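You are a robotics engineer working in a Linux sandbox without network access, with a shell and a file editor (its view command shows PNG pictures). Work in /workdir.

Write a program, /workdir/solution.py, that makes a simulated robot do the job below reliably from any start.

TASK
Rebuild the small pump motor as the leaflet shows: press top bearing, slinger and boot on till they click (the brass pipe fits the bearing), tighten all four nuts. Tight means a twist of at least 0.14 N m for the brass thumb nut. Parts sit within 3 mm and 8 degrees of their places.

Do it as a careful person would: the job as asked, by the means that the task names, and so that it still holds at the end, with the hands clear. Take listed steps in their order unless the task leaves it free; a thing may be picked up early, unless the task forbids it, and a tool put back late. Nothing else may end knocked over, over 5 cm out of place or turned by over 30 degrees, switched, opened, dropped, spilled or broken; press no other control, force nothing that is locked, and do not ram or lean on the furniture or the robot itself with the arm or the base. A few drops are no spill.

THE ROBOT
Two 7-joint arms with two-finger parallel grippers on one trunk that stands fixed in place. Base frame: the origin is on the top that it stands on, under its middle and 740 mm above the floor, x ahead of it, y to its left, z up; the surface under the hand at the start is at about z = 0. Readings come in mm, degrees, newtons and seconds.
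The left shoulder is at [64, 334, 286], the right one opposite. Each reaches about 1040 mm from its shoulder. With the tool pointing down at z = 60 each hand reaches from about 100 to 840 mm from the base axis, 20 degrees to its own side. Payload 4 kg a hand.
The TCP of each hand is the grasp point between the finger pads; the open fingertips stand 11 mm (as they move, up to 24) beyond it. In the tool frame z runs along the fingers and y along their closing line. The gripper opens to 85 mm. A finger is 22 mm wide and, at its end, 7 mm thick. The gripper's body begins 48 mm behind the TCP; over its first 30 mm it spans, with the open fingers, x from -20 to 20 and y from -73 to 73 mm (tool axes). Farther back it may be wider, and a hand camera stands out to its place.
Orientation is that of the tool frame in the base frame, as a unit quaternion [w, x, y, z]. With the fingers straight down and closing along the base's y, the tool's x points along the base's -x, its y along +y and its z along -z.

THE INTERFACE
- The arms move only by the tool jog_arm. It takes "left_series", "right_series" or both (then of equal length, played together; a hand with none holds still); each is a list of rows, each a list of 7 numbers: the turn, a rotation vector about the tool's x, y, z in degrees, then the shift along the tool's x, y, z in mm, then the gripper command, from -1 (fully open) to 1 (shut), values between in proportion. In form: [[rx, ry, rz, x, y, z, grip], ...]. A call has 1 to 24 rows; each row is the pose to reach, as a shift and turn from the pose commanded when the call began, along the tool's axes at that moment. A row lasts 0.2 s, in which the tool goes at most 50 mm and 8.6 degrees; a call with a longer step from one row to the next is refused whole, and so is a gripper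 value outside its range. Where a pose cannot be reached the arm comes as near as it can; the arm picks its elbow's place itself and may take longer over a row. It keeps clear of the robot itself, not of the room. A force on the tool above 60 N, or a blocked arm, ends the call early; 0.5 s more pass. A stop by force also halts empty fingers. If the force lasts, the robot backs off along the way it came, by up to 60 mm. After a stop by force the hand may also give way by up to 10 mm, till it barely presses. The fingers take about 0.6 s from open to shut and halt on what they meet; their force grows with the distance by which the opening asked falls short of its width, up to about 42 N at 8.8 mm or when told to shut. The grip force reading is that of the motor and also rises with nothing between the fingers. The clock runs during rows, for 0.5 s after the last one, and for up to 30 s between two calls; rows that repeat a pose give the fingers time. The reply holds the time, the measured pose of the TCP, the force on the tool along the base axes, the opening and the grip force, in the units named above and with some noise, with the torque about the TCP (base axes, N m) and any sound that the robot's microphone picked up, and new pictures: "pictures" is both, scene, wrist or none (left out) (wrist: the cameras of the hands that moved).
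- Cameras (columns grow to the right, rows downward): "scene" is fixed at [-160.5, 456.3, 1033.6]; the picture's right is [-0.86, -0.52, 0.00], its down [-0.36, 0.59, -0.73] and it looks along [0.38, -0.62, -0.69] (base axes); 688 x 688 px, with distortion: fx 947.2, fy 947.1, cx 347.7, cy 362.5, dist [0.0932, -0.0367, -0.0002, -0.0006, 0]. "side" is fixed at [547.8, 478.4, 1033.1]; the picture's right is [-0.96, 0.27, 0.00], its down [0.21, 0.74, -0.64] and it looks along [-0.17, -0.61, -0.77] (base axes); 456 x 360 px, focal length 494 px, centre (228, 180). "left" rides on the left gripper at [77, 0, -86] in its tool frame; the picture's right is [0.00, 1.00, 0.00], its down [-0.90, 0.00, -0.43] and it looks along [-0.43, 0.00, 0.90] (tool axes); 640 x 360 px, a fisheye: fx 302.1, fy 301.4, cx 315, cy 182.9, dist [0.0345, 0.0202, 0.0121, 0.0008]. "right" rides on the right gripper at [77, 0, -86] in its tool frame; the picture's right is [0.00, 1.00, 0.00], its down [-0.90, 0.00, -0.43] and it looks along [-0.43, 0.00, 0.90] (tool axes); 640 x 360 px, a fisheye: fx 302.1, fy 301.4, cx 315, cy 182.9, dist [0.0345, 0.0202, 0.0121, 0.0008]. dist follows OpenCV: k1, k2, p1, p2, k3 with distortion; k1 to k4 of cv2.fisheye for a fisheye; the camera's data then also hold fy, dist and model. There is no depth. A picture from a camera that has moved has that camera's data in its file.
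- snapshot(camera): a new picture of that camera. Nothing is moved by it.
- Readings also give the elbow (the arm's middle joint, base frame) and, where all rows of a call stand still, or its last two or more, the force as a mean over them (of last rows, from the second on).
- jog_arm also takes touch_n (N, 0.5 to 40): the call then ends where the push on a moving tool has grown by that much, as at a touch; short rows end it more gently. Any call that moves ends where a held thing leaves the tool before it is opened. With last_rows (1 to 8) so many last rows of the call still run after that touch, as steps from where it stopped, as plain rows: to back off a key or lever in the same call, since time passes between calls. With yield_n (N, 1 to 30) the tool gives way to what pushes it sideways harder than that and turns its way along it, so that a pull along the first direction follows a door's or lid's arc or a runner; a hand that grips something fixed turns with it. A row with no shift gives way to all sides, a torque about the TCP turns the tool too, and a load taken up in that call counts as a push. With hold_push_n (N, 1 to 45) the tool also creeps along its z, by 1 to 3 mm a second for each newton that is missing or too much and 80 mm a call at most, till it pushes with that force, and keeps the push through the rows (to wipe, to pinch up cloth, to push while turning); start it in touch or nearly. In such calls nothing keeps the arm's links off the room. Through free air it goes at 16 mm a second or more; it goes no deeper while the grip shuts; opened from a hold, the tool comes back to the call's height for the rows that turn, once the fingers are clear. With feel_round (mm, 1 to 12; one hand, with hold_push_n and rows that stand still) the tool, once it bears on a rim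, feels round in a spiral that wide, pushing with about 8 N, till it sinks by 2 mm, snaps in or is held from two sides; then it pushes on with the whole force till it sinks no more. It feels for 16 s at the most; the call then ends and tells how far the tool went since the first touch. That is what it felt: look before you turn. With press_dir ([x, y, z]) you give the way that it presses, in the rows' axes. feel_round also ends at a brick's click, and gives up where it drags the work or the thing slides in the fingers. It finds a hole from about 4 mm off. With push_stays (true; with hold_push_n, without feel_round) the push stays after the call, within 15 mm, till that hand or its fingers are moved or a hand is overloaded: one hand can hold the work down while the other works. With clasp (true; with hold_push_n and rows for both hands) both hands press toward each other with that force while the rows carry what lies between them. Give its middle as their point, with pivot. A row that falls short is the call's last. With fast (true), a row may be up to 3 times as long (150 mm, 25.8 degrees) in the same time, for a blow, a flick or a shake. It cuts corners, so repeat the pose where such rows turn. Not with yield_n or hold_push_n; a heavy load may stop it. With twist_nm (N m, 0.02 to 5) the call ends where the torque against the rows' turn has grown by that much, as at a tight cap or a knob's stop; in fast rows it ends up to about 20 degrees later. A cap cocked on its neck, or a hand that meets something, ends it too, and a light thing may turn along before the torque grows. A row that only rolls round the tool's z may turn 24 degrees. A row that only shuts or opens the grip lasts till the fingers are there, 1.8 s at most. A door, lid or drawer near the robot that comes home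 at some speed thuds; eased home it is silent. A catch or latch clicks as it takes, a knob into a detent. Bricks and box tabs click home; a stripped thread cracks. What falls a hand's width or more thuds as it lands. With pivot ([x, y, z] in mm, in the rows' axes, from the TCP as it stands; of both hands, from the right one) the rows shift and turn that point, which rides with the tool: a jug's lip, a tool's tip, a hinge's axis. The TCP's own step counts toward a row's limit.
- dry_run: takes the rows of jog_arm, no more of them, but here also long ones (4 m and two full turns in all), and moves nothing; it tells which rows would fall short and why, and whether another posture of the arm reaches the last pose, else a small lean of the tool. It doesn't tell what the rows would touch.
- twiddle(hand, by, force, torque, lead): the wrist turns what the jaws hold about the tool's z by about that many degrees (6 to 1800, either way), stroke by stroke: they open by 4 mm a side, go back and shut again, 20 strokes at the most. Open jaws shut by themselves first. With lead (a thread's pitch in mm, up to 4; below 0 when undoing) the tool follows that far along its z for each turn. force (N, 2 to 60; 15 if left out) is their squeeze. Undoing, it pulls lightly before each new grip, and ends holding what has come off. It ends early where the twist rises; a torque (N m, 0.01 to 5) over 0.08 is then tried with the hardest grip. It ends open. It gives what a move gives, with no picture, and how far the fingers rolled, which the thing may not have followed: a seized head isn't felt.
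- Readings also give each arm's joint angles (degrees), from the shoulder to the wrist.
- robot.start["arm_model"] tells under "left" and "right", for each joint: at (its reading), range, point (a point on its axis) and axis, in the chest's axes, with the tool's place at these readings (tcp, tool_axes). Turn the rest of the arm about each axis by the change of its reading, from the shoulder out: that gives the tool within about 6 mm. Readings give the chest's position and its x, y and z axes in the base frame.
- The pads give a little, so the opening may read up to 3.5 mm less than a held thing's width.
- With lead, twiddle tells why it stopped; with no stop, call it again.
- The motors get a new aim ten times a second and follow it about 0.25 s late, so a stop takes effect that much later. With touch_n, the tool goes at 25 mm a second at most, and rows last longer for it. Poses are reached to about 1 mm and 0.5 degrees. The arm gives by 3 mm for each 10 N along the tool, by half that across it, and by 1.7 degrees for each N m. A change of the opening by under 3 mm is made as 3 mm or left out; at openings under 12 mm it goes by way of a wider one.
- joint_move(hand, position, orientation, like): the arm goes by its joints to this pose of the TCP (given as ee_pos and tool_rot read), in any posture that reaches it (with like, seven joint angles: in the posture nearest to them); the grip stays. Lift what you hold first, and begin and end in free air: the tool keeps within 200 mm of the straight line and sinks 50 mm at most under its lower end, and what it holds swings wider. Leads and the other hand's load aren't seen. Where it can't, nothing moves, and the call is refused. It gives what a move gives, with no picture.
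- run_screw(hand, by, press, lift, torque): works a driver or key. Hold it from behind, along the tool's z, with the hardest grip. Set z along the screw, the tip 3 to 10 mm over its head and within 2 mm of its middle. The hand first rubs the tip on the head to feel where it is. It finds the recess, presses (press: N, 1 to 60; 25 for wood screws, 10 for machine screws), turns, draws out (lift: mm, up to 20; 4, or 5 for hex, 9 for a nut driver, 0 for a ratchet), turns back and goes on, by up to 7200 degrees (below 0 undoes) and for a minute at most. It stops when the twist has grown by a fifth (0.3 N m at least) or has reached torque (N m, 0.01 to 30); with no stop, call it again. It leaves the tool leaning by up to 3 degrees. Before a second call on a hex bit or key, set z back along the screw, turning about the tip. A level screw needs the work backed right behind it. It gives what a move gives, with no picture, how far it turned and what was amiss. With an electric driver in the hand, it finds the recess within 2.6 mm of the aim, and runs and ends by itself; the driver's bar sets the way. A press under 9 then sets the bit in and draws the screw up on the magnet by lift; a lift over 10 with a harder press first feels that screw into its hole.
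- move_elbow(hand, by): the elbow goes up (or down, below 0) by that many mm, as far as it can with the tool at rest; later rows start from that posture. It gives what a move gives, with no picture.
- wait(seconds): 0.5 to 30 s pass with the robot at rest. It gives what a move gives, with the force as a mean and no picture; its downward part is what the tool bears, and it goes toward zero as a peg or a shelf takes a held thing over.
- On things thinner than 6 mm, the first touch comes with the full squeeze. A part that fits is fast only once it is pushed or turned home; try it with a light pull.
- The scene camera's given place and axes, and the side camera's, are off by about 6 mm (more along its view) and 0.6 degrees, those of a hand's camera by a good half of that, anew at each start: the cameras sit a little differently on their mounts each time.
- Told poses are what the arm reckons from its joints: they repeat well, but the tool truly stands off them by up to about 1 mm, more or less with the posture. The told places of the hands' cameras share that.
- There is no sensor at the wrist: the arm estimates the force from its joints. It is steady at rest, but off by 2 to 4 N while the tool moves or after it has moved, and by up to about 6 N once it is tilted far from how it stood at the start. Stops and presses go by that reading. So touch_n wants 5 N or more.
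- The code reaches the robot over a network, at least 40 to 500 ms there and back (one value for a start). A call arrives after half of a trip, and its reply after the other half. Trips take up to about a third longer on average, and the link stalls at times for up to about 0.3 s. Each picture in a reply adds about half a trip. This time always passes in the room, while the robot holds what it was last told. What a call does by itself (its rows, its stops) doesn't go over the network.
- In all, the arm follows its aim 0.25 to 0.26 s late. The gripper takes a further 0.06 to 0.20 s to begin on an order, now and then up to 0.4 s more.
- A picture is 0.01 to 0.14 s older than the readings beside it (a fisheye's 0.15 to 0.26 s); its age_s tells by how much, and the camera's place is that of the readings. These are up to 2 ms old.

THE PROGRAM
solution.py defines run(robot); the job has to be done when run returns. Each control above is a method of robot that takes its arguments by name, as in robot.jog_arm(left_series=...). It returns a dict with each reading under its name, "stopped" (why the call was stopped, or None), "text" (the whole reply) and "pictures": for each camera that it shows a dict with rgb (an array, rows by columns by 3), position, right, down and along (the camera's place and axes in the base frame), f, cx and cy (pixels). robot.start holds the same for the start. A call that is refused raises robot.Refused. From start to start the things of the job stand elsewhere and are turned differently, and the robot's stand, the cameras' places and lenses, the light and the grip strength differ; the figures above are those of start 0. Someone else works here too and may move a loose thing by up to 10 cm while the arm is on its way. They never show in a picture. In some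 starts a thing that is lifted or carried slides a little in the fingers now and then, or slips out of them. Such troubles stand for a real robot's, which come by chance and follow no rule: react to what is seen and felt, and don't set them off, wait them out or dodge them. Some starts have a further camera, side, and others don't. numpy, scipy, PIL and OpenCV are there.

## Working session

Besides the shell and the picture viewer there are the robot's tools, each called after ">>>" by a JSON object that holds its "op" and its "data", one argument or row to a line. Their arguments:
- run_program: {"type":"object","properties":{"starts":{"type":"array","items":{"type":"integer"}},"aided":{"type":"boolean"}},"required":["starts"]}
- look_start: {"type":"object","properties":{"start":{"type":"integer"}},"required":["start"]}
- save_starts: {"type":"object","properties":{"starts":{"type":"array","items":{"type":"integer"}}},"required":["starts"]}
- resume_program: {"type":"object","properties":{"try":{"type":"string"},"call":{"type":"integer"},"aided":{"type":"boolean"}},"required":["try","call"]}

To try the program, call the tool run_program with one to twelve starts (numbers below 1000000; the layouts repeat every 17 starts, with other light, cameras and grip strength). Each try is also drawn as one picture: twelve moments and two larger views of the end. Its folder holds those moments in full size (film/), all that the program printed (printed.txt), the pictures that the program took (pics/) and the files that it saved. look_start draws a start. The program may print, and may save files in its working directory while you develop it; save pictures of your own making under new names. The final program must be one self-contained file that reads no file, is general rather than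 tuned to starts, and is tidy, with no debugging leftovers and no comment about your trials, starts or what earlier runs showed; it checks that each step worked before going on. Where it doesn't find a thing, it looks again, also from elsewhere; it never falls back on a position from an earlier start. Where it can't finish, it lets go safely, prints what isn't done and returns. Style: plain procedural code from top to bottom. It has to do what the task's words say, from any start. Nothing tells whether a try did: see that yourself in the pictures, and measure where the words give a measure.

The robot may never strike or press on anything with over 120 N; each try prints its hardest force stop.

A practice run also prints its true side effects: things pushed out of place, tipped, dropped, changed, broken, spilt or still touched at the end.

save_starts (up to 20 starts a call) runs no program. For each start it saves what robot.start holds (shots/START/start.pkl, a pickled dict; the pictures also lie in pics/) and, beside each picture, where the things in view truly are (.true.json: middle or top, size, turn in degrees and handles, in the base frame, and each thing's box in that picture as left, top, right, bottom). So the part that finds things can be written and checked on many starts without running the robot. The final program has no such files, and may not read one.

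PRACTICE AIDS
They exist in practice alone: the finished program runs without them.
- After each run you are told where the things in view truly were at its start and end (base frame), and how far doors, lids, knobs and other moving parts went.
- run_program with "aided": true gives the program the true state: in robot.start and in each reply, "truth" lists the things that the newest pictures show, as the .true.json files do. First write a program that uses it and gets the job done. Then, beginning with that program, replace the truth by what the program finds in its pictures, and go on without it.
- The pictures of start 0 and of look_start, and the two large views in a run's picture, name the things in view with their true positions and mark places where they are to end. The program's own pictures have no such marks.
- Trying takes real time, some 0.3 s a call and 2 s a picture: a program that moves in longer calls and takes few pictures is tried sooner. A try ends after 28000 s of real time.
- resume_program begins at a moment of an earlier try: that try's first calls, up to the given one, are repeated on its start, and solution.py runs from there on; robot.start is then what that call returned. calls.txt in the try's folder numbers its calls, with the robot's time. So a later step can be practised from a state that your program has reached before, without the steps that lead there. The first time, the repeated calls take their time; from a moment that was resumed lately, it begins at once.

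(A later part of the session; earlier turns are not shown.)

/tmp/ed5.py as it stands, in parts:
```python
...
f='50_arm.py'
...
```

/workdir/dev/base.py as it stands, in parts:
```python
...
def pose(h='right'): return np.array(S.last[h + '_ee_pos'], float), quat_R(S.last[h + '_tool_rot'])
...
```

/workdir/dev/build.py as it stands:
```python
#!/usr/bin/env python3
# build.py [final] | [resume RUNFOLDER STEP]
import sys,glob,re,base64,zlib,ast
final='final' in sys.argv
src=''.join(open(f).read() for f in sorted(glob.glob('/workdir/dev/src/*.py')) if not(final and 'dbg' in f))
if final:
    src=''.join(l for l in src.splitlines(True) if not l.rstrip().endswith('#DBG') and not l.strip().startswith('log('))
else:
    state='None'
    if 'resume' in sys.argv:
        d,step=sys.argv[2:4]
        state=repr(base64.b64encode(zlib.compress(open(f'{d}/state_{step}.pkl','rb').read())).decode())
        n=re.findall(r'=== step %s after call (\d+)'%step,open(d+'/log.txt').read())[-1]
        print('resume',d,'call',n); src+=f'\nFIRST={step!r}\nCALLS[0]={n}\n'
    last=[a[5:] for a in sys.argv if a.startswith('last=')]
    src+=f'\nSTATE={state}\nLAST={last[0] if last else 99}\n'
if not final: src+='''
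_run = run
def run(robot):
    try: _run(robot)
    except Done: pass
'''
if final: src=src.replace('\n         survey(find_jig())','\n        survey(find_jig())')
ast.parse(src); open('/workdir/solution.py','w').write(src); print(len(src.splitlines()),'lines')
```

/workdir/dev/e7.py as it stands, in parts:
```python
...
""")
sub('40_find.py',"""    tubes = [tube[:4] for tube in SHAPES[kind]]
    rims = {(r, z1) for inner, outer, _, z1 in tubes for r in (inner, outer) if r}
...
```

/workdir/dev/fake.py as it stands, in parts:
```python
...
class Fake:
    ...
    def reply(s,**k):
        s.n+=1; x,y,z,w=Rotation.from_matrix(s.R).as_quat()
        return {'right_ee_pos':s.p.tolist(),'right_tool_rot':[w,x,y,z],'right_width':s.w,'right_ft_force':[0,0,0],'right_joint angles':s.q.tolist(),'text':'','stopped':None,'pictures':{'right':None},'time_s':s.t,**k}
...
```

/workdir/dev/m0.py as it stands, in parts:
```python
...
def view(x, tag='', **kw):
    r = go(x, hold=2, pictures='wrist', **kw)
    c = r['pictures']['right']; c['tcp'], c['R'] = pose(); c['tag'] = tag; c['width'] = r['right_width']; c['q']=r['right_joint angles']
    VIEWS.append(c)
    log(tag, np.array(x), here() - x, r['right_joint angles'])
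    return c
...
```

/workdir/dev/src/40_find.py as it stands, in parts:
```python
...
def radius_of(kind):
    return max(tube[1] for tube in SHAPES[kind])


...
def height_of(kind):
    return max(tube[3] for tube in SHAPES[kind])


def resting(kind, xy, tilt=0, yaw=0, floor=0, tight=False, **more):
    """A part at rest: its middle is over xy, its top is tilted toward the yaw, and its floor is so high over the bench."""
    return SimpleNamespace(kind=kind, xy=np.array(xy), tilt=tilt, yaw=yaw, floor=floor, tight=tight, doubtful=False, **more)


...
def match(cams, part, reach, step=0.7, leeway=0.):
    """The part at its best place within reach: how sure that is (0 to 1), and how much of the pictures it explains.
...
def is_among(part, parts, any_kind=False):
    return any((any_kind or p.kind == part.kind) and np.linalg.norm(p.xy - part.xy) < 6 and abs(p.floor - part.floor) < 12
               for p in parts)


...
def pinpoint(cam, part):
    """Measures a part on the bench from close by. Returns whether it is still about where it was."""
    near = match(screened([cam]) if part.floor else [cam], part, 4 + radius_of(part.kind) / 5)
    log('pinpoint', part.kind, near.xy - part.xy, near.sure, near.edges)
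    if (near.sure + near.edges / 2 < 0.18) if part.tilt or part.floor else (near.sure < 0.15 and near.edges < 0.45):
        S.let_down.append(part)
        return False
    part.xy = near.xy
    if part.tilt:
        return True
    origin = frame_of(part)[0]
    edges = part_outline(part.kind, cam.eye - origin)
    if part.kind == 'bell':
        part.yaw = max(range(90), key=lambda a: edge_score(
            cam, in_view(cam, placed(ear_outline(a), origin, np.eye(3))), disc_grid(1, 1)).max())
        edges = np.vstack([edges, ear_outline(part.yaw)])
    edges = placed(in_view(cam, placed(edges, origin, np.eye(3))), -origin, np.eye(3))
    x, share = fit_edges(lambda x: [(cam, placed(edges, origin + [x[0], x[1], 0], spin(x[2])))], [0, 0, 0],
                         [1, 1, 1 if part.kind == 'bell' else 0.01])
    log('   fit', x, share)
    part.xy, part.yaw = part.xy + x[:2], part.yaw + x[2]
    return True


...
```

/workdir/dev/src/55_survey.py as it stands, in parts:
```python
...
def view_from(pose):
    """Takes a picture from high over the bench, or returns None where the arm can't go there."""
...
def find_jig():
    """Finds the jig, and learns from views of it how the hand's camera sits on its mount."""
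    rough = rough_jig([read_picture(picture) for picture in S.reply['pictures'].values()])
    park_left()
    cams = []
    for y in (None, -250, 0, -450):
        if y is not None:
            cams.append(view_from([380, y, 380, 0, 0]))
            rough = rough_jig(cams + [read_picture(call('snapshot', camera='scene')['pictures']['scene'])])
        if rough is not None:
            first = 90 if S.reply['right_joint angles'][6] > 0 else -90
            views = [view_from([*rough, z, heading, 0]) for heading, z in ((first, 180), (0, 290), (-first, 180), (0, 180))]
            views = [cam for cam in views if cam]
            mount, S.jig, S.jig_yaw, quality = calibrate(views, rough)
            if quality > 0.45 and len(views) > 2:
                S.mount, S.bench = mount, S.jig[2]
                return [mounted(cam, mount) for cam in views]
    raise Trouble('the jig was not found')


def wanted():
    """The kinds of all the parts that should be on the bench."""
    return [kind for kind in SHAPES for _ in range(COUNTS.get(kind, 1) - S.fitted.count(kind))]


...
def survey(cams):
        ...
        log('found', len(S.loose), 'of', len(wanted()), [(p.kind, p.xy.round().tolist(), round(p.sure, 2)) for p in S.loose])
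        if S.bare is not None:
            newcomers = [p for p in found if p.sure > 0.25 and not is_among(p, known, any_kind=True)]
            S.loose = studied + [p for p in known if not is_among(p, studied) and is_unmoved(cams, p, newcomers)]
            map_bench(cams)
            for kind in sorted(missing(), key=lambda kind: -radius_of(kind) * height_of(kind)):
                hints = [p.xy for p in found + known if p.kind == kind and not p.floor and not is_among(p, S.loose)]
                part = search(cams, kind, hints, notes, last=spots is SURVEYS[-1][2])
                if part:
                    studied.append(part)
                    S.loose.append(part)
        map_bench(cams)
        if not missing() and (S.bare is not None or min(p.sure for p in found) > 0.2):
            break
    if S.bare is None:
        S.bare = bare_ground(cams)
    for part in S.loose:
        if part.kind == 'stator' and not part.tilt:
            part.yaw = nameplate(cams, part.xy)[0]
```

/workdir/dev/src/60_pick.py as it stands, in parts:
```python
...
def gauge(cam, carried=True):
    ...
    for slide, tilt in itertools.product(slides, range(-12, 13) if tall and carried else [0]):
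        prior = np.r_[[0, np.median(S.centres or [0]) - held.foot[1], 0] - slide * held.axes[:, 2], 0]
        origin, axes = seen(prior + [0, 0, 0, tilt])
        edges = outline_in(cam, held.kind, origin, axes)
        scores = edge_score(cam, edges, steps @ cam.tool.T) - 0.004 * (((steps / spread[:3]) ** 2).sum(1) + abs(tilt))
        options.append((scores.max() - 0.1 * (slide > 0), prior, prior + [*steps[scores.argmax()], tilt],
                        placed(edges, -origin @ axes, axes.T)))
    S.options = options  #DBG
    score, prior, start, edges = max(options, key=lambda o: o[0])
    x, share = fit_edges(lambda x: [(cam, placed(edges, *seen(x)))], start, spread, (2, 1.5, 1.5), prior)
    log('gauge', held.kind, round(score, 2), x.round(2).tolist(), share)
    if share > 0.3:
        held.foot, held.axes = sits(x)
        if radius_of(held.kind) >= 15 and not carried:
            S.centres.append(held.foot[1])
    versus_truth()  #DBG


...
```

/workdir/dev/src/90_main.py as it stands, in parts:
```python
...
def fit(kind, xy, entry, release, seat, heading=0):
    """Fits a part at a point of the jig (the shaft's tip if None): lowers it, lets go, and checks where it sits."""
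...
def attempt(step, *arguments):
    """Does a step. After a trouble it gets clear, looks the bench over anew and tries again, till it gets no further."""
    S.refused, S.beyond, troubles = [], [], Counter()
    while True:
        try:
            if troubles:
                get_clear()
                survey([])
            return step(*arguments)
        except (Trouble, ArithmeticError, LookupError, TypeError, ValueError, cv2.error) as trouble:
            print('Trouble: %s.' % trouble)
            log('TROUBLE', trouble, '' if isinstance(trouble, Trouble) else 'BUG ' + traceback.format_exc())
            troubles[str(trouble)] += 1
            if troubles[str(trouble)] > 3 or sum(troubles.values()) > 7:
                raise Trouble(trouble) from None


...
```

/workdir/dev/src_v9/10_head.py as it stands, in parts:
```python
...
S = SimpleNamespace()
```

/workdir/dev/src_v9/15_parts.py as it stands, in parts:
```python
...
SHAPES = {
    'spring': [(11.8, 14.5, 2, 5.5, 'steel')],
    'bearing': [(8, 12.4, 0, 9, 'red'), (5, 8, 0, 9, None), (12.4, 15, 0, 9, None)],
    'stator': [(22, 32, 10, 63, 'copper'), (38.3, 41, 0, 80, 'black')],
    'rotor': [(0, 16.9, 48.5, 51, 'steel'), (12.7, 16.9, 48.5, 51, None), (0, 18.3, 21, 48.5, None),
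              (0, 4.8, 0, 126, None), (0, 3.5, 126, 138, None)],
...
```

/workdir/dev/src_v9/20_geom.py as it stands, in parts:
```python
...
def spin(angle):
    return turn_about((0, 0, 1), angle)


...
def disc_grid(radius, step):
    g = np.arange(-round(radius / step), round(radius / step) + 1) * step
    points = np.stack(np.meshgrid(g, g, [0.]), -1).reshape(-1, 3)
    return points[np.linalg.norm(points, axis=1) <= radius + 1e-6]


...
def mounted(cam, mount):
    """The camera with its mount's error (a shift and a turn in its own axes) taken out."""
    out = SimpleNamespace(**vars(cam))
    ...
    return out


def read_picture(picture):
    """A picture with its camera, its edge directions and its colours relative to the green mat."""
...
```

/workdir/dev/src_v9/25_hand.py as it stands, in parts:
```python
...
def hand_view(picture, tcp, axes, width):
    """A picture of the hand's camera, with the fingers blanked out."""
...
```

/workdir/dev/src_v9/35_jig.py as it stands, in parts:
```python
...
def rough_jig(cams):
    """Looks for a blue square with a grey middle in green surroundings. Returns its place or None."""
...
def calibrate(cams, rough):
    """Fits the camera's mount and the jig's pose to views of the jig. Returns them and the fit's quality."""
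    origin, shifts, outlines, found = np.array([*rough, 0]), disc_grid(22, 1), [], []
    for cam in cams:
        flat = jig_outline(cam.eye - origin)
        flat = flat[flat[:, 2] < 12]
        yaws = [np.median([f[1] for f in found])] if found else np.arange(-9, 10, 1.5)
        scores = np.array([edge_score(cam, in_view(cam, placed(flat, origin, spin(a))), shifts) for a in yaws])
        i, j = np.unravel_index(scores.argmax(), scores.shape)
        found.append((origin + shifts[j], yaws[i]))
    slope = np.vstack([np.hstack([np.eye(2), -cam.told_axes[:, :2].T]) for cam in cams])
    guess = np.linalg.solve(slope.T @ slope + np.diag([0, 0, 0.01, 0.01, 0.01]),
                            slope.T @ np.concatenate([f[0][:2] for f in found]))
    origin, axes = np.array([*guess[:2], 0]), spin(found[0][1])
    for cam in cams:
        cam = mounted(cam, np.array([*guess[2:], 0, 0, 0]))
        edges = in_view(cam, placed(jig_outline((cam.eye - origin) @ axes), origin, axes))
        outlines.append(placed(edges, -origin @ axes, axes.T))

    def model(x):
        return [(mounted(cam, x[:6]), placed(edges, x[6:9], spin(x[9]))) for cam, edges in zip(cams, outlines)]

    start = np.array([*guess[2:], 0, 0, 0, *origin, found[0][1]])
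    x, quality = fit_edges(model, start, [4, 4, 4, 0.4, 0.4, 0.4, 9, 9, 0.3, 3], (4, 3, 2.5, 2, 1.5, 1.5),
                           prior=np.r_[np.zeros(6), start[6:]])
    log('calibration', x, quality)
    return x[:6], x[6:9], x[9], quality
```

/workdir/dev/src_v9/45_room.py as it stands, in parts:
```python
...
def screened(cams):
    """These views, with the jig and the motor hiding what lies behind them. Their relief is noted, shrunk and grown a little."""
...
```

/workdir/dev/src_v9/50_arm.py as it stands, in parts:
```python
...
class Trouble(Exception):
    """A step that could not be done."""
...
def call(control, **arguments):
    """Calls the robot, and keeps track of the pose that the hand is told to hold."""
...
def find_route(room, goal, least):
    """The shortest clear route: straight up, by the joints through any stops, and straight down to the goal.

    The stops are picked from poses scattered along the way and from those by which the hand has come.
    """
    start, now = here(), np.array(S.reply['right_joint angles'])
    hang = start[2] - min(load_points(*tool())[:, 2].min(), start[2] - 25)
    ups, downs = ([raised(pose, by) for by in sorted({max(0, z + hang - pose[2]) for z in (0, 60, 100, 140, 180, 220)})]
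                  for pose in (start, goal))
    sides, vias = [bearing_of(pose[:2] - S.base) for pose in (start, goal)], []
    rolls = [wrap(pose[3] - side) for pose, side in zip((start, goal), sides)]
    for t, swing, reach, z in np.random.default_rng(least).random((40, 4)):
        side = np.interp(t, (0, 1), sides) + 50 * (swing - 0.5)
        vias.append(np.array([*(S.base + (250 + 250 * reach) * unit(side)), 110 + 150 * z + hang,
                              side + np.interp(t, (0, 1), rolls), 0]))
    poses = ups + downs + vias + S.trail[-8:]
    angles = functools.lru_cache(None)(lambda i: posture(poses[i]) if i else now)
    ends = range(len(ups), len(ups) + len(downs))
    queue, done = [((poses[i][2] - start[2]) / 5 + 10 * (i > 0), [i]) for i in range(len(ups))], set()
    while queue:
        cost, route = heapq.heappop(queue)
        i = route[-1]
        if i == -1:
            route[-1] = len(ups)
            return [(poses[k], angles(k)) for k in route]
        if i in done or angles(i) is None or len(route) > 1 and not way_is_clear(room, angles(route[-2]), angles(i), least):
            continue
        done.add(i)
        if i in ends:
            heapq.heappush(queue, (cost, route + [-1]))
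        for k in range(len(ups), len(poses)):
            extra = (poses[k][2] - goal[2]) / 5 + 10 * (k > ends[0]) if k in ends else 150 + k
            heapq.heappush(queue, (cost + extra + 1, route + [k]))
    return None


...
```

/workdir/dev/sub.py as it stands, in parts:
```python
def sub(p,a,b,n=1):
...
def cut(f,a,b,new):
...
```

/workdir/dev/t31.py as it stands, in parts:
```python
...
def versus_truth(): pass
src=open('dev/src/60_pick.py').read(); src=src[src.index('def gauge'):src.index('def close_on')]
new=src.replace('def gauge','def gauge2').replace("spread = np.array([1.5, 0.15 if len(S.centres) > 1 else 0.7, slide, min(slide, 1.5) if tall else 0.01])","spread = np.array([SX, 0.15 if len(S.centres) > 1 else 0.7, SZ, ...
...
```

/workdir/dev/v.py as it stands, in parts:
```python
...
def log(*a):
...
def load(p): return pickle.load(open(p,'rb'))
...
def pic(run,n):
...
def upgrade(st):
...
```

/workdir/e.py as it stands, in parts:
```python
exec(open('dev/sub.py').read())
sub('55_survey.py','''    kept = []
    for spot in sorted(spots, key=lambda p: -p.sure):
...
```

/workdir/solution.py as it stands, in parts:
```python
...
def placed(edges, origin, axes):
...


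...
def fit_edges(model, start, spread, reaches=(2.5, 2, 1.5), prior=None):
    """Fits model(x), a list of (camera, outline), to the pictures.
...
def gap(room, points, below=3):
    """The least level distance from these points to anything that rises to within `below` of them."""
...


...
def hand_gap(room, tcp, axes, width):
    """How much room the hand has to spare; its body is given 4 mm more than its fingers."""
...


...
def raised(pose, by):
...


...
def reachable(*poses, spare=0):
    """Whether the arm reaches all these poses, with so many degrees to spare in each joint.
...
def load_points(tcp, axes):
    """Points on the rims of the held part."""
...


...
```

```bash
cd /workdir; cat dev/src/35_jig.py; grep -h "calibration" runs/0{29,30,31,33,34,35}_*/log.txt | cut -d']' -f2- | sed 's/calibration//'; head -n 14 runs/035_start216/log.txt | cut -c1-120;  cat dev/src/25_hand.py | head -60; grep -n "def mounted" -A12 dev/src/20_geom.py
```

```text
# ---------------------------------------------------------------- the jig

def jig_outline(eye):
    """The edges of the bare jig that show from the eye, in the jig's frame."""
    edges = [segment((x, -45, 8), (x, 45, 8), 24) for x in (-64.1, -52.5)]
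    edges += [circle(0, 0, 26.9, 15.25), circle(0, 0, 26.9, 19.6)]
    if eye[0] < 65:
        edges.append(segment((65.1, -58, 8), (65.1, 58, 8), 24))
    for side in (1, -1):
        edges.append(segment((-64, 45.1 * side, 8), (-52.5, 45.1 * side, 8), 5))
        edges += [circle(58 * end, 54 * side, 11.1, 3.85, 10) for end in (1, -1)]
        if eye[1] * side < 62:
            edges.append(segment((-60, 61.8 * side, 8), (60, 61.8 * side, 8), 24))
    edges += [stud_outline(x, y, 70, eye) for x, y in STUDS]
    return np.vstack(edges)


def stud_outline(x, y, foot, eye):
    tip = circle(x, y, STUD_TOP, 2.35, 16)
    away = (tip[:, :2] - [x, y]) @ unit(bearing_of([x, y] - eye[:2])) > 0.3
    return np.vstack([tip[away], flanks(x, y, 2.35, foot, STUD_TOP - 1, eye)])


def rough_jig(cams):
    """Looks for a blue square with a grey middle in green surroundings. Returns its place or None."""
    x, y = np.meshgrid(np.arange(100, 700, 3.), np.arange(-600, 400, 3.), indexing='ij')
    a, b = np.meshgrid(np.arange(-90, 91, 3.), np.arange(-90, 91, 3.))
    r, m = np.hypot(a, b), np.maximum(abs(a), abs(b))
    score = 0
    for cam in cams:
        pixels = project(cam, np.dstack([x, y, 0 * x + 8]))
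        tone, seen = sample(cam.tone, pixels), sample(cam.clear, pixels)
        blue = seen * (tone[..., 2] > 0.25) * (tone[..., 2] - tone[..., 1] > 0.35)
        green = seen * (np.abs(tone[..., 1:]).max(2) < 0.1)
        score = score + cv2.filter2D(blue, -1, ((m < 60) & (r > 44)) * 1. - (r < 38) - (m > 70))
        score = score + cv2.filter2D(green, -1, (m > 70) * 0.15 - (m < 60) * 0.5)
    best = np.unravel_index(score.argmax(), score.shape)
    log('rough jig', x[best], y[best], score[best])
    return np.array([x[best], y[best]]) if score[best] > 500 else None


def calibrate(cams, rough):
    """Fits the camera's mount and the jig's pose to views of the jig. Returns them and the fit's quality."""
    origin, shifts, outlines, found = np.array([*rough, 0]), disc_grid(22, 1), [], []
    for cam in cams:
        flat = jig_outline(cam.eye - origin)
        flat = flat[flat[:, 2] < 12]
        yaws = [np.median([f[1] for f in found])] if found else np.arange(-9, 10, 1.5)
        scores = np.array([edge_score(cam, in_view(cam, placed(flat, origin, spin(a))), shifts) for a in yaws])
        i, j = np.unravel_index(scores.argmax(), scores.shape)
        found.append((origin + shifts[j], yaws[i]))
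    slope = np.vstack([np.hstack([np.eye(2), -cam.told_axes[:, :2].T]) for cam in cams])
    guess = np.linalg.solve(slope.T @ slope + np.diag([0, 0, 0.01, 0.01, 0.01]),
                            slope.T @ np.concatenate([f[0][:2] for f in found]))
    origin, axes = np.array([*guess[:2], 0]), spin(found[0][1])
    for cam in cams:
        cam = mounted(cam, np.array([*guess[2:], 0, 0, 0]))
        edges = in_view(cam, placed(jig_outline((cam.eye - origin) @ axes), origin, axes))
        outlines.append(placed(edges, -origin @ axes, axes.T))

    def model(x):
        return [(mounted(cam, x[:6]), placed(edges, x[6:9], spin(x[9]))) for cam, edges in zip(cams, outlines)]

    start = np.array([*guess[2:], 0, 0, 0, *origin, found[0][1]])
    x, quality = fit_edges(model, start, [4, 4, 4, 0.4, 0.4, 0.4, 9, 9, 0.3, 3], (4, 3, 2.5, 2, 1.5, 1.5),
                           prior=np.r_[np.zeros(6), start[6:]])
    log('calibration', x, quality)
    return x[:6], x[6:9], x[9], quality

  [  -1.3   -3.7   -0.8    0.    -0.     0.   380.5 -231.6    0.    -0. ] 0.79
  [   2.6   -0.8   -2.9   -0.1   -0.1    0.   380.  -231.8   -0.     0. ] 0.82
  [  -0.1    0.4   -3.2   -0.1   -0.2   -0.1  379.2 -230.7   -0.     0.1] 0.73
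  [  0.4   3.2  -0.5   0.3  -0.4  -0.2 329.6  68.1  -0.   -0.3] 0.78
  [  -5.1    1.5    0.7    0.3    0.    -0.1  380.5 -232.2   -0.     0.1] 0.79
  [   3.    -2.3    1.3    0.1   -0.2   -0.   379.4 -232.1    0.    -0.2] 0.79
  [  3.9  -0.3   3.3   0.2  -0.1   0.  379.7  67.5   0.    0.1] 0.8
  [  1.7   0.5   4.6   0.2  -0.3  -0.2 329.4  68.    0.    0.2] 0.76
  [   2.2    3.3    1.6    0.1   -0.3   -0.1  379.4 -231.1    0.     0.1] 0.81
  [  -1.2    0.9    1.4   -0.     0.1    0.1  380.8 -232.5    0.     0.1] 0.76
  [  -2.2   -6.5    3.4    1.1   -0.1   -0.1  328.1 -280.5    0.     0.6] 0.41
  [   1.1   -6.3    3.7    1.1    0.4    0.2  327.3 -282.3    0.     0.6] 0.35
  [  -2.    -2.3    9.7    0.1   -0.2   -0.1  329.1 -282.3    0.1    0.4] 0.81
  [  0.9  -2.6   7.2   0.2  -0.2  -0.1 378.4  67.9   0.   -0.2] 0.79
  [  -3.3   -0.9    4.8   -0.     0.1   -0.   379.5 -231.7    0.    -0.1] 0.77
  [  -2.     0.7    0.7    0.1   -0.3   -0.2  379.3 -232.3    0.    -0.1] 0.81
  [   1.1    0.2   -9.2    0.1    0.1    0.1  329.1 -282.6   -0.1   -0.1] 0.81
  [   3.6    0.3    3.9    0.    -0.4   -0.1  380.5 -231.2    0.    -0.2] 0.74
  [   1.3   -0.9    5.7    0.    -0.3   -0.1  379.8 -231.1    0.    -0.3] 0.77
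  [   0.7    2.1    6.1   -0.4   -0.3   -0.1  378.1 -232.1    0.     0.4] 0.79
  [  -1.6    2.1   -1.5    0.2   -0.3   -0.1  380.3 -231.4   -0.     0.1] 0.79
  [  -4.5    0.9   -2.7    0.3   -0.1   -0.1  327.8 -282.4   -0.    -0.3] 0.74
  [   2.6   -4.4    0.5    0.    -0.2   -0.1  379.7 -231.     0.    -0.3] 0.8
  [   0.3    0.2   -1.2    0.3    0.1    0.   379.8 -231.2   -0.     0.1] 0.83
  [  -1.7    1.5   -0.1   -0.4   -0.3   -0.1  382.1 -231.7   -0.    -0. ] 0.38
  [  -2.3    3.8  -10.2   -0.6   -0.1   -0.1  380.8 -232.9   -0.1   -0.5] 0.48
  [  -2.2    1.8    0.2    0.1   -0.2   -0.1  330.6 -282.3   -0.    -0.1] 0.81
[0 0/0] rough jig 385.0 -231.0 1886.51
[1 5/5]     jog_a {'fast': True} [ 317.4 -441.   391.5  180.    -0. ] w 85.1 g0 F [-0.4  0.2  0. ]  left joints allow a 
[2 11/12]     joint  [ 384.8 -231.3  180.2  -90.    -0. ] w 85.1 g0 F [-0.1  0.1 -0.1] 
[3 12/17]     jog_a  [ 385.  -231.4  180.4  -90.    -0. ] w 85.1 g0 F [-0.1  0.2  0. ] 
[3 12/17]     picture 1 
[4 17/23]     joint  [ 385.  -230.8  290.1    0.    -0. ] w 85.1 g0 F [ 0.1  0.  -0.3] 
[5 18/29]     jog_a  [ 385.  -230.8  290.     0.    -0. ] w 85.1 g0 F [ 0.1  0.  -0.2] 
[5 18/29]     picture 2 
[6 24/35]     joint  [ 384.8 -231.2  179.8   90.    -0. ] w 85.1 g0 F [ 0.3  0.5 -0.6] 
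[7 25/40]     jog_a  [ 384.9 -231.2  179.9   90.    -0. ] w 85.1 g0 F [ 0.2  0.5 -0.6] 
[7 25/40]     picture 3 
[8 31/45]     joint  [ 384.9 -231.   179.6    0.    -0. ] w 85.1 g0 F [-0.5  1.9 -0.2] 
[9 32/50]     jog_a  [ 384.9 -231.   179.6    0.    -0. ] w 85.1 g0 F [-0.4  1.9 -0.3] 
[9 32/50]     picture 4 

# ---------------------------------------------------------------- the shape of the hand

def fingertip(width):
    """How far the fingertips stand beyond the TCP at this opening."""
    return math.sqrt(57.15 ** 2 - (width / 2 - 5.3) ** 2) - 32.7


def finger_boxes(width):
    """Boxes (x, y and z ranges in the tool frame) round the finger on the +y side."""
    t, h = fingertip(width), width / 2
    return [(-11, 11, h, h + 7.5, t - 10, t), (-11, 11, h, h + 10, t - 22, t - 10),
            (-11, 11, h, h + 13, t - 38, t - 22), (-20, 20, h - 3, h + 26, t - 50, t - 38),
            (-20, 20, h / 2, h + 31, t - 75, t - 50)]


def box_points(box, step):
    sides = [np.linspace(box[i], box[i + 1], math.ceil((box[i + 1] - box[i]) / step) + 1) for i in (0, 2, 4)]
    return np.stack(np.meshgrid(*sides), -1).reshape(-1, 3)


def blank_out(cam, points):
    """Marks what lies behind these points (a convex body) as unseen."""
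    hull = cv2.convexHull(np.clip(project(cam, points), -2000, 2000).round().astype(np.int32))
    cv2.fillConvexPoly(cam.clear, hull, 0)
    cv2.polylines(cam.clear, [hull], True, 0, 2)


def hand_view(picture, tcp, axes, width):
    """A picture of the hand's camera, with the fingers blanked out."""
    cam = mounted(read_picture(picture), S.mount)
    cam.tcp, cam.tool = tcp, axes
    for box in finger_boxes(width):
        for side in (1, -1):
            blank_out(cam, box_points(box, 20) * [1, side, 1] @ axes.T + tcp)
    return cam
64:def mounted(cam, mount):
65-    """The camera with its mount's error (a shift and a turn in its own axes) taken out."""
66-    out = SimpleNamespace(**vars(cam))
67-    out.eye = cam.told_eye + mount[:3] @ cam.told_axes
68-    out.axes = Rotation.from_rotvec(mount[3:6], degrees=True).as_matrix() @ cam.told_axes
69-    return out
70-
71-
72-def read_picture(picture):
73-    """A picture with its camera, its edge directions and its colours relative to the green mat."""
74-    u, _, vt = np.linalg.svd(np.array([picture['right'], picture['down'], picture['along']], float))
75-    cam = SimpleNamespace(
76-        told_eye=np.array(picture['position'], float), told_axes=u @ vt,
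```

```bash
cd /workdir; export OMP_NUM_THREADS=1; cat > /tmp/p.py <<'E'
import sys; sys.path.insert(0,'dev')
from sub import *
sub('35_jig.py','''def calibrate(cams, rough):
    """Fits the camera's mount and the jig's pose to views of the jig. Returns them and the fit's quality."""
    origin, shifts, outlines, found = np.array([*rough, 0]), disc_grid(22, 1), [], []
    for cam in cams:
''','''def fit_mount(cams, rough, along):
    """Fits the camera's mount and the jig's pose to views of the jig, from a guess at how far the camera is off along its view."""
    origin, shifts, outlines, found = np.array([*rough, 0]), disc_grid(22, 1), [], []
    for cam in (mounted(cam, np.array([0, 0, along, 0, 0, 0])) for cam in cams):
''')
sub('35_jig.py','''    origin, axes = np.array([*guess[:2], 0]), spin(found[0][1])
    for cam in cams:
        cam = mounted(cam, np.array([*guess[2:], 0, 0, 0]))
''','''    origin, axes, mount = np.array([*guess[:2], 0]), spin(found[0][1]), np.r_[guess[2:] + [0, 0, along], 0, 0, 0]
    for cam in cams:
        cam = mounted(cam, mount)
''')
sub('35_jig.py',"start = np.array([*guess[2:], 0, 0, 0, *origin, found[0][1]])","start = np.array([*mount, *origin, found[0][1]])")
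sub('35_jig.py','''    return x[:6], x[6:9], x[9], quality
''','''    return SimpleNamespace(mount=x[:6], jig=x[6:9], yaw=x[9], quality=quality, cams=cams)


def calibrate(cams, rough):
    """The best fit of the camera's mount and the jig's pose."""
    fits = []
    for along in (0, 6, -6, 12, -12, 18, -18):
        if not any(fit.quality > 0.72 for fit in fits):
            fits.append(fit_mount(cams, rough, along))
    return max(fits, key=lambda fit: fit.quality)
''')
cut('55_survey.py',"    cams = []\n    for y in (None","def wanted",'''    cams, fits = [], []
    for y in (None, -250, 0, -450):
        if any(fit.quality > 0.65 for fit in fits):
            break
        if y is not None:
            cams += filter(None, [view_from([380, y, 380, 0, 0])])
            rough = rough_jig(cams + [read_picture(call('snapshot', camera='scene')['pictures']['scene'])])
        if rough is not None:
            first = 90 if S.reply['right_joint angles'][6] > 0 else -90
            views = [view_from([*rough, z, heading, 0]) for heading, z in ((first, 180), (0, 290), (-first, 180), (0, 180))]
            views = [cam for cam in views if cam]
            if len(views) > 2:
                fits.append(calibrate(views, rough))
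    best = max(fits, key=lambda fit: fit.quality, default=None)
    if best is None or best.quality < 0.45:
        raise Trouble('the jig was not found')
    S.mount, S.jig, S.jig_yaw, S.bench = best.mount, best.jig, best.yaw, best.jig[2]
    return [mounted(cam, S.mount) for cam in best.cams]


''')
# occlusion by neighbours
sub('40_find.py','''    near = match(screened([cam]) if part.floor else [cam], part, 4 + radius_of(part.kind) / 5)
    log('pinpoint', part.kind, near.xy - part.xy, near.sure, near.edges)
    if (near.sure + near.edges / 2 < 0.18) if part.tilt or part.floor else (near.sure < 0.15 and near.edges < 0.45):
        S.let_down.append(part)
        return False
''','''    cam = screened([cam])[0] if part.floor else cam
    cam.screens = cam.screens + [((*p.xy, S.bench), [(0, *tube[1:4]) for tube in SHAPES[p.kind]]) for p in S.loose
                                 if p is not part and height_of(p.kind) > 25 and not p.tilt and not p.floor
                                 and 0 < np.linalg.norm(p.xy - part.xy) - radius_of(p.kind) < 60]
    near = match([cam], part, 4 + radius_of(part.kind) / 5)
    log('pinpoint', part.kind, near.xy - part.xy, near.sure, near.edges)
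    if (near.sure + near.edges / 2 < 0.18) if part.tilt or part.floor else (near.sure < 0.15 and near.edges < 0.45):
        hidden_here = sum(is_among(part, [p]) for p in S.let_down) % 2 and part.merit > 2
        S.let_down.append(part)
        return hidden_here
''')
sub('40_find.py','''    """Measures a part on the bench from close by. Returns whether it is still about where it was."""''',
'''    """Measures a part on the bench from close by. Returns whether it is still about where it was.

    One that doesn't show from here, but has since been seen clearly from other sides, is taken to be there.
    """''')
sub('40_find.py','''def resting(kind, xy, tilt=0, yaw=0, floor=0, tight=False, **more):''','''def resting(kind, xy, tilt=0, yaw=0, floor=0, tight=False, merit=0, **more):''')
sub('40_find.py','''floor=floor, tight=tight, doubtful=False, **more)''','''floor=floor, tight=tight, merit=merit,
                           doubtful=False, **more)''')
E
python3 /tmp/p.py; grep -n "screens" dev/src/*.py | cut -c1-150; grep -l "0.35$" runs/03*/log.txt | head -0; grep -c calibration runs/0{29,30,31,33,34,35}_*/log.txt | grep -v ":1"; cat > dev/t74.py <<'E'
exec(open('dev/v.py').read())
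import re
def views(run,ns):
    out=[]
    for i in ns:
        v=load(f'runs/{run}/p{i:03d}.pkl'); S.mount=np.zeros(6); S.held=None
        out.append(hand_view(v,v['tcp'],v['R'],v['width']))
    return out
run=sys.argv[1]; t=open(f'runs/{run}/log.txt').read()
r=[np.array(x,float) for x in re.findall(r'rough jig (\S+) (\S+)',t)]
for k,ns in enumerate(([1,2,3,4],[6,7,8,9])):
    t0=time.time(); f=calibrate(views(run,ns),r[k]); print(run,k,f.mount,f.jig,f.quality,time.time()-t0)
E
python3 dev/t74.py 035_start216
```

```text
dev/src/20_geom.py:80:        screens=[], likes={}, image=cv2.GaussianBlur(np.asarray(picture['rgb'], np.float32), (0, 0), 0.6))
dev/src/30_edges.py:44:    """Whether points are in the picture, clear of the fingers and of the tubes that are given as the camera's screens."""
dev/src/30_edges.py:46:    for origin, tubes in cam.screens:
dev/src/40_find.py:260:    cam.screens = cam.screens + [((*p.xy, S.bench), [(0, *tube[1:4]) for tube in SHAPES[p.kind]]) for p in S.loose
dev/src/45_room.py:68:    heights, screens = motor_heights(jig_ground()), {}
dev/src/45_room.py:72:            screens.setdefault((*xy, S.bench), []).append(tube)
dev/src/45_room.py:73:    return [SimpleNamespace(**{**vars(cam), 'screens': list(screens.items())}) for cam in cams]
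runs/031_start212/log.txt:3
runs/035_start216/log.txt:2
calibration [  -1.735    1.524   -0.142   -0.365   -0.287   -0.124  382.134 -231.658   -0.005   -0.007] 0.37746124842899037
calibration [  -1.002    1.469   -3.726   -0.268    0.043    0.     381.564 -234.89    -0.021   -1.523] 0.420611646418098
calibration [  -0.087   -0.42   -13.461    0.254    0.274    0.115  380.308 -231.876   -0.062    0.086] 0.8275283256399496
035_start216 0 [ -0.087  -0.42  -13.461   0.254   0.274   0.115] [ 380.308 -231.876   -0.062] 0.8275283256399496 0.6398468017578125
calibration [  -2.27     3.85   -10.215   -0.602   -0.141   -0.114  380.848 -232.904   -0.065   -0.541] 0.4773489932885906
calibration [  -0.65     2.189   -1.891   -0.518    0.231    0.127  382.136 -234.937   -0.022   -1.632] 0.37981574539363483
calibration [   0.302    0.165  -13.202    0.145    0.342    0.153  380.294 -232.023   -0.07     0.168] 0.7948825503355704
035_start216 1 [  0.302   0.165 -13.202   0.145   0.342   0.153] [ 380.294 -232.023   -0.07 ] 0.7948825503355704 0.6438295841217041
```

```bash
cd /workdir; export OMP_NUM_THREADS=1; cat > /tmp/p.py <<'E'
import sys; sys.path.insert(0,'dev')
from sub import *
cut('40_find.py',"    if (near.sure + near.edges / 2 < 0.18) if","    if part.tilt:\n        return True",'''    if (near.sure + near.edges / 2 > 0.18) if part.tilt or part.floor else (near.sure > 0.15 or near.edges > 0.45):
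        part.xy = near.xy
    elif part.merit < 2 or not is_among(part, S.let_down):
        S.let_down.append(part)
        return False
''')
sub('90_main.py',"if troubles[str(trouble)] > 3 or sum(troubles.values()) > 7:","if sum(troubles.values()) > 8 or 'not found' in str(trouble) and troubles[str(trouble)] > 2:")
sub('50_arm.py',"for z in (0, 60, 100, 140, 180, 220)})]","for z in (0, 60, 100, 140, 160, 185, 220)})]")
sub('50_arm.py',"[((poses[i][2] - start[2]) / 5 + 10 * (i > 0), [i])","[((poses[i][2] ** 2 - start[2] ** 2) / 1500 + 10 * (i > 0), [i])")
sub('50_arm.py',"extra = (poses[k][2] - goal[2]) / 5 + 10","extra = (poses[k][2] ** 2 - goal[2] ** 2) / 1500 + 10")
sub('50_arm.py','"""The shortest clear route: straight up,','"""The lowest clear route: straight up,')
E
python3 /tmp/p.py; cat > dev/t75.py <<'E'
exec(open('dev/v.py').read())
for n in (29,38,47):
    c=pic('035_start218',n); upgrade(load('runs/035_start218/state_1.pkl')); S.let_down=[]
    p=resting('spring',[390.3,-399.]); S.loose=[q for q in S.loose if q.kind!='spring']+[p]
    print(pinpoint(c,p),p.xy)
E
python3 dev/t75.py; python3 dev/t74.py 031_start212 | grep -v ^calib; python3 dev/build.py; (python3 dev/fake.py 3 8 > /tmp/a.txt 2>&1 & python3 dev/fake.py 14 12 > /tmp/b.txt 2>&1; wait; cut -c1-100 /tmp/a.txt /tmp/b.txt)
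```

```text
pinpoint spring [0. 0.] 0.6229935549469399 0.6188790954896164
   fit [-0.032 -0.183  0.   ] 0.88
True [ 390.268 -399.183]
pinpoint spring [0. 0.] 0.494840008563743 0.5678180903775466
   fit [ 0.138 -0.346  0.   ] 0.9107142857142857
True [ 390.438 -399.346]
pinpoint spring [0. 0.] 0.4311801713101432 0.46655672898493017
   fit [ 0.18  -0.215 -0.   ] 0.9259259259259259
True [ 390.48  -399.215]
031_start212 0 [-2.185 -2.533  9.857  0.124 -0.233 -0.113] [ 329.177 -282.323    0.052] 0.7947214076246334 0.48024988174438477
031_start212 1 [-2.083 -2.563  9.86   0.158 -0.226 -0.115] [ 329.066 -282.369    0.065] 0.7981535879143936 0.457474946975708
2217 lines
3 OK t 1030 calls 529 jm 65 pics 111 cpu 32 noroute 8 via 0 2:bearing(0) 2:bearing(14) 3:stator(20) 
8 OK t 1120 calls 584 jm 72 pics 120 cpu 26 noroute 0 via 1 1:spring(-29) 2:bearing(14) 3:stator(29)
12 OK t 1005 calls 525 jm 64 pics 110 cpu 29 noroute 4 via 0 1:spring(14) 2:rotor(10) 6:sleeve(5) 13
14 OK t 1209 calls 625 jm 80 pics 128 cpu 42 noroute 4 via 4 2:rotor(10) 2:bearing(-5) 6:sleeve(20) 
```

```bash
cd /workdir; python3 dev/build.py final; cat > dev/lint.py <<'E'
import ast,re,builtins
src=open('/workdir/solution.py').read(); t=ast.parse(src)
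names=[n.id for n in ast.walk(t) if isinstance(n,ast.Name) and isinstance(n.ctx,ast.Load)]
top=set()
for n in t.body:
    if isinstance(n,(ast.FunctionDef,ast.ClassDef)): top.add(n.name)
    elif isinstance(n,ast.Assign): top|={x.id for x in ast.walk(n.targets[0]) if isinstance(x,ast.Name)}
    elif isinstance(n,(ast.Import,ast.ImportFrom)): top|={(a.asname or a.name).split('.')[0] for a in n.names}
print('unused top',[x for x in top if x not in names])
for f in t.body:
    if isinstance(f,ast.FunctionDef):
        st={x.id for x in ast.walk(f) if isinstance(x,ast.Name) and isinstance(x.ctx,ast.Store)}|{x.arg for x in ast.walk(f) if isinstance(x,ast.arg)}|{x.name for x in ast.walk(f) if isinstance(x,(ast.FunctionDef,ast.ExceptHandler)) and x is not f and x.name}
        ld={x.id for x in ast.walk(f) if isinstance(x,ast.Name) and isinstance(x.ctx,ast.Load)}
        if st-ld-{'_'}: print('unused in',f.name,st-ld-{'_'})
        und=ld-st-top-set(dir(builtins))
        if und: print('UNDEFINED in',f.name,und)
w=set(re.findall(r'S\.(\w+)',src)); print({a:len(re.findall(r'S\.%s\b'%a,src)) for a in w if len(re.findall(r'S\.%s\b'%a,src))<3})
print('long',[(i+1,len(l)) for i,l in enumerate(src.splitlines()) if len(l)>130]); print(re.findall(r'.*(?:dbg|DBG|log\(|traceback|truth|open\().*',src))
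E
python3 dev/lint.py; head -n 22 solution.py; grep -n "def bearing_of" -A2 solution.py; sed -n '/^def run/,$p' solution.py
```

```text
2130 lines
unused top ['run']
unused in pinpoint {'share'}
unused in gauge {'score'}
{'robot': 2, 'trail': 2, 'relief': 2, 'get': 2, 'clicked': 2}
long [(384, 131), (1397, 131), (2012, 133)]
['    logs = np.log(cam.image + 4)']
"""Rebuilds the small pump motor on its jig, in the order of the leaflet.

The right hand does the work and finds everything with its own camera; the left hand is parked.
Lengths are in mm and angles in degrees. A hand pose is [x, y, z, heading, lean]: the heading is
the direction in which the hand's camera sticks out, the lean tips the wrist toward that side.
"""
import contextlib
import functools
import heapq
import itertools
import math
from collections import Counter
from types import SimpleNamespace

import cv2
import numpy as np
from scipy.spatial.transform import Rotation

# What is known about the robot and the bench while the program runs.
S = SimpleNamespace()


93:def bearing_of(v):
94-    return math.degrees(math.atan2(v[1], v[0]))
95-
def run(robot):
    vars(S).update(robot=robot, reply=robot.start, mount=np.zeros(6), heights=None, bare=None, wall=-999, held=None,
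                   pipe=None, home=None, width=85, centres=[], loose=[], let_down=[], refused=[], beyond=[], trail=[],
                   fitted=[], seated=[], clicked=[], tip=np.zeros(2))
    S.aim, S.aim_axes = tool()
    read_arm(robot.start)
    steps = list(STEPS)
    try:
        survey(find_jig())
        while steps:
            attempt(*steps[0][1:])
            steps.pop(0)
    except Trouble as trouble:
        print('Stopped: %s. Not done: %s.' % (trouble, '; '.join(step[0] for step in steps)))
    try:
        if S.heights is not None:
            get_clear()
            view_from([*(S.jig[:2] + [0, -60]), 300, 0, 0])
    except Trouble as trouble:
        print('The hand could not be drawn clear: %s.' % trouble)
    if not steps:
        print('The motor is rebuilt.')
```

```bash
cd /workdir; sed -n '3,6p' runs/035_start218/calls.txt | cut -c1-400; ls runs/035_start218 | grep -v pkl; ls runs/035_start218/pics | head -5; ls runs/035_start218/pics | wc -l; cat runs/035_start218/pics/$(ls runs/035_start218/pics | grep json | sed -n 5p) | head -c 700; echo; sed -n '384p;1397p;2012p' solution.py
```

```text
3 11.8 s jog_arm
4 17.6 s joint_move
5 19.2 s jog_arm
6 25.1 s joint_move
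calls.txt
film
film.png
log.txt
pics
printed.txt
solution.py
000_left.json
000_left.png
000_right.json
000_right.png
000_scene.json
104
{"position": [325.1, -365.2, 266.5], "right": [-1.0, 0.0045, -0.0009], "down": [0.0037, 0.9017, 0.4323], "along": [0.0028, 0.4322, -0.9017], "f": 302.1, "cx": 315.0, "cy": 182.9, "fy": 301.4, "dist": [0.0345, 0.0202, 0.0121, 0.0008], "model": "fisheye", "age_s": 0.22}
    """Fits the camera's mount and the jig's pose to views of the jig, from a guess at how far the camera is off along its view."""
    return [[(heading, lean, abs((abs(toward) if either else toward) - min(45, part.tilt / 2))) for heading, lean, toward in ways],
        if min(hand_gap(room, pose[:3], axes, 32), gap(room, load_points(pose[:3], axes))) > 0 and reachable(pose, raised(pose, 30)):
```

```bash
cd /workdir; export OMP_NUM_THREADS=1; cat > /tmp/p.py <<'E'
import sys; sys.path.insert(0,'dev')
from sub import *
sub('35_jig.py',"to views of the jig, from a guess at how far the camera is off along its view.","to these views, from a guess at how far the camera is off along its view.")
sub('60_pick.py',"""    return [[(heading, lean, abs((abs(toward) if either else toward) - min(45, part.tilt / 2))) for heading, lean, toward in ways],
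""","""    return [[(heading, lean, abs((abs(toward) if either else toward) - min(45, part.tilt / 2)))
             for heading, lean, toward in ways],
""")
sub('90_main.py',"""        if min(hand_gap(room, pose[:3], axes, 32), gap(room, load_points(pose[:3], axes))) > 0 and reachable(pose, raised(pose, 30)):
""","""        spare = min(hand_gap(room, pose[:3], axes, 32), gap(room, load_points(pose[:3], axes)))
        if spare > 0 and reachable(pose, raised(pose, 30)):
""")
sub('40_find.py',"""    x, share = fit_edges(lambda x: [(cam, placed(edges, origin + [x[0], x[1], 0], spin(x[2])))], [0, 0, 0],
                         [1, 1, 1 if part.kind == 'bell' else 0.01])
    log('   fit', x, share)""","""    x, _ = fit_edges(lambda x: [(cam, placed(edges, origin + [x[0], x[1], 0], spin(x[2])))], [0, 0, 0],
                     [1, 1, 1 if part.kind == 'bell' else 0.01])
    log('   fit', x)""")
sub('60_pick.py',"    score, prior, start, edges = max(options, key=lambda o: o[0])","    _, prior, start, edges = max(options, key=lambda o: o[0])")
sub('60_pick.py',"log('gauge', held.kind, round(score, 2), x","log('gauge', held.kind, x")
sub('55_survey.py',"""                if part:
                    studied.append(part)
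""","""                if part:
                    print('The %s %s at (%.0f, %.0f), %.0f mm over the bench and tilted by %.0f degrees.'
                          % (kind, 'may be' if part.doubtful else 'is', *part.xy, part.floor, part.tilt))
                    studied.append(part)
""")
E
python3 /tmp/p.py; python3 dev/build.py; (python3 dev/fake.py 5 > /tmp/a.txt 2>&1 & python3 dev/fake.py 0 > /tmp/b.txt 2>&1; wait; cut -c1-100 /tmp/a.txt /tmp/b.txt); python3 dev/build.py final; python3 dev/lint.py; python3 -c "
import solution as s, numpy as np
p=s.resting('nut',[1.,2.],3,4); print('The %s %s at (%.0f, %.0f), %.0f mm over the bench and tilted by %.0f degrees.' % ('nut', 'may be' if p.doubtful else 'is', *p.xy, p.floor, p.tilt))"; rm -rf __pycache__; rm -rf dev/src_v10; cp -r dev/src dev/src_v10; cp solution.py dev/final_v10.py; grep -n "#" solution.py | grep -v "# ------" | cut -c1-170
```

```text
2221 lines
5 OK t 1145 calls 585 jm 72 pics 120 cpu 41 noroute 8 via 1 0:spacer(-29) 1:spring(-10) 2:bearing(0)
0 OK t 1041 calls 539 jm 68 pics 114 cpu 23 noroute 2 via 1 3:stator(10) 6:sleeve(20) 7:bearing(29) 
2134 lines
unused top ['run']
{'robot': 2, 'relief': 2, 'get': 2, 'trail': 2, 'clicked': 2}
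long []
['    logs = np.log(cam.image + 4)']
The nut is at (1, 2), 0 mm over the bench and tilted by 3 degrees.
19:# What is known about the robot and the bench while the program runs.
23:# The jig, in its own frame: x points away from its label, z up from the bench.
32:# What stands on the jig's plate, as upright tubes (place, inner radius, outer radius, foot, top),
33:# and what some parts add to that beyond their plain shapes.
39:# Colours relative to the green mat: the logs of brightness, red over green and blue over green,
40:# and how far each may stray.
54:# The parts as upright tubes (inner radius, outer radius, foot, top, colour); the first is the plainest.
75:# Where each part is held: its radius there, the fingertips' height, and the height of what lies under them.
1110:# Rounds of views: the hand's height and heading, and its places relative to the jig.
2058:# Each step: what it does, its function and that function's arguments.
```

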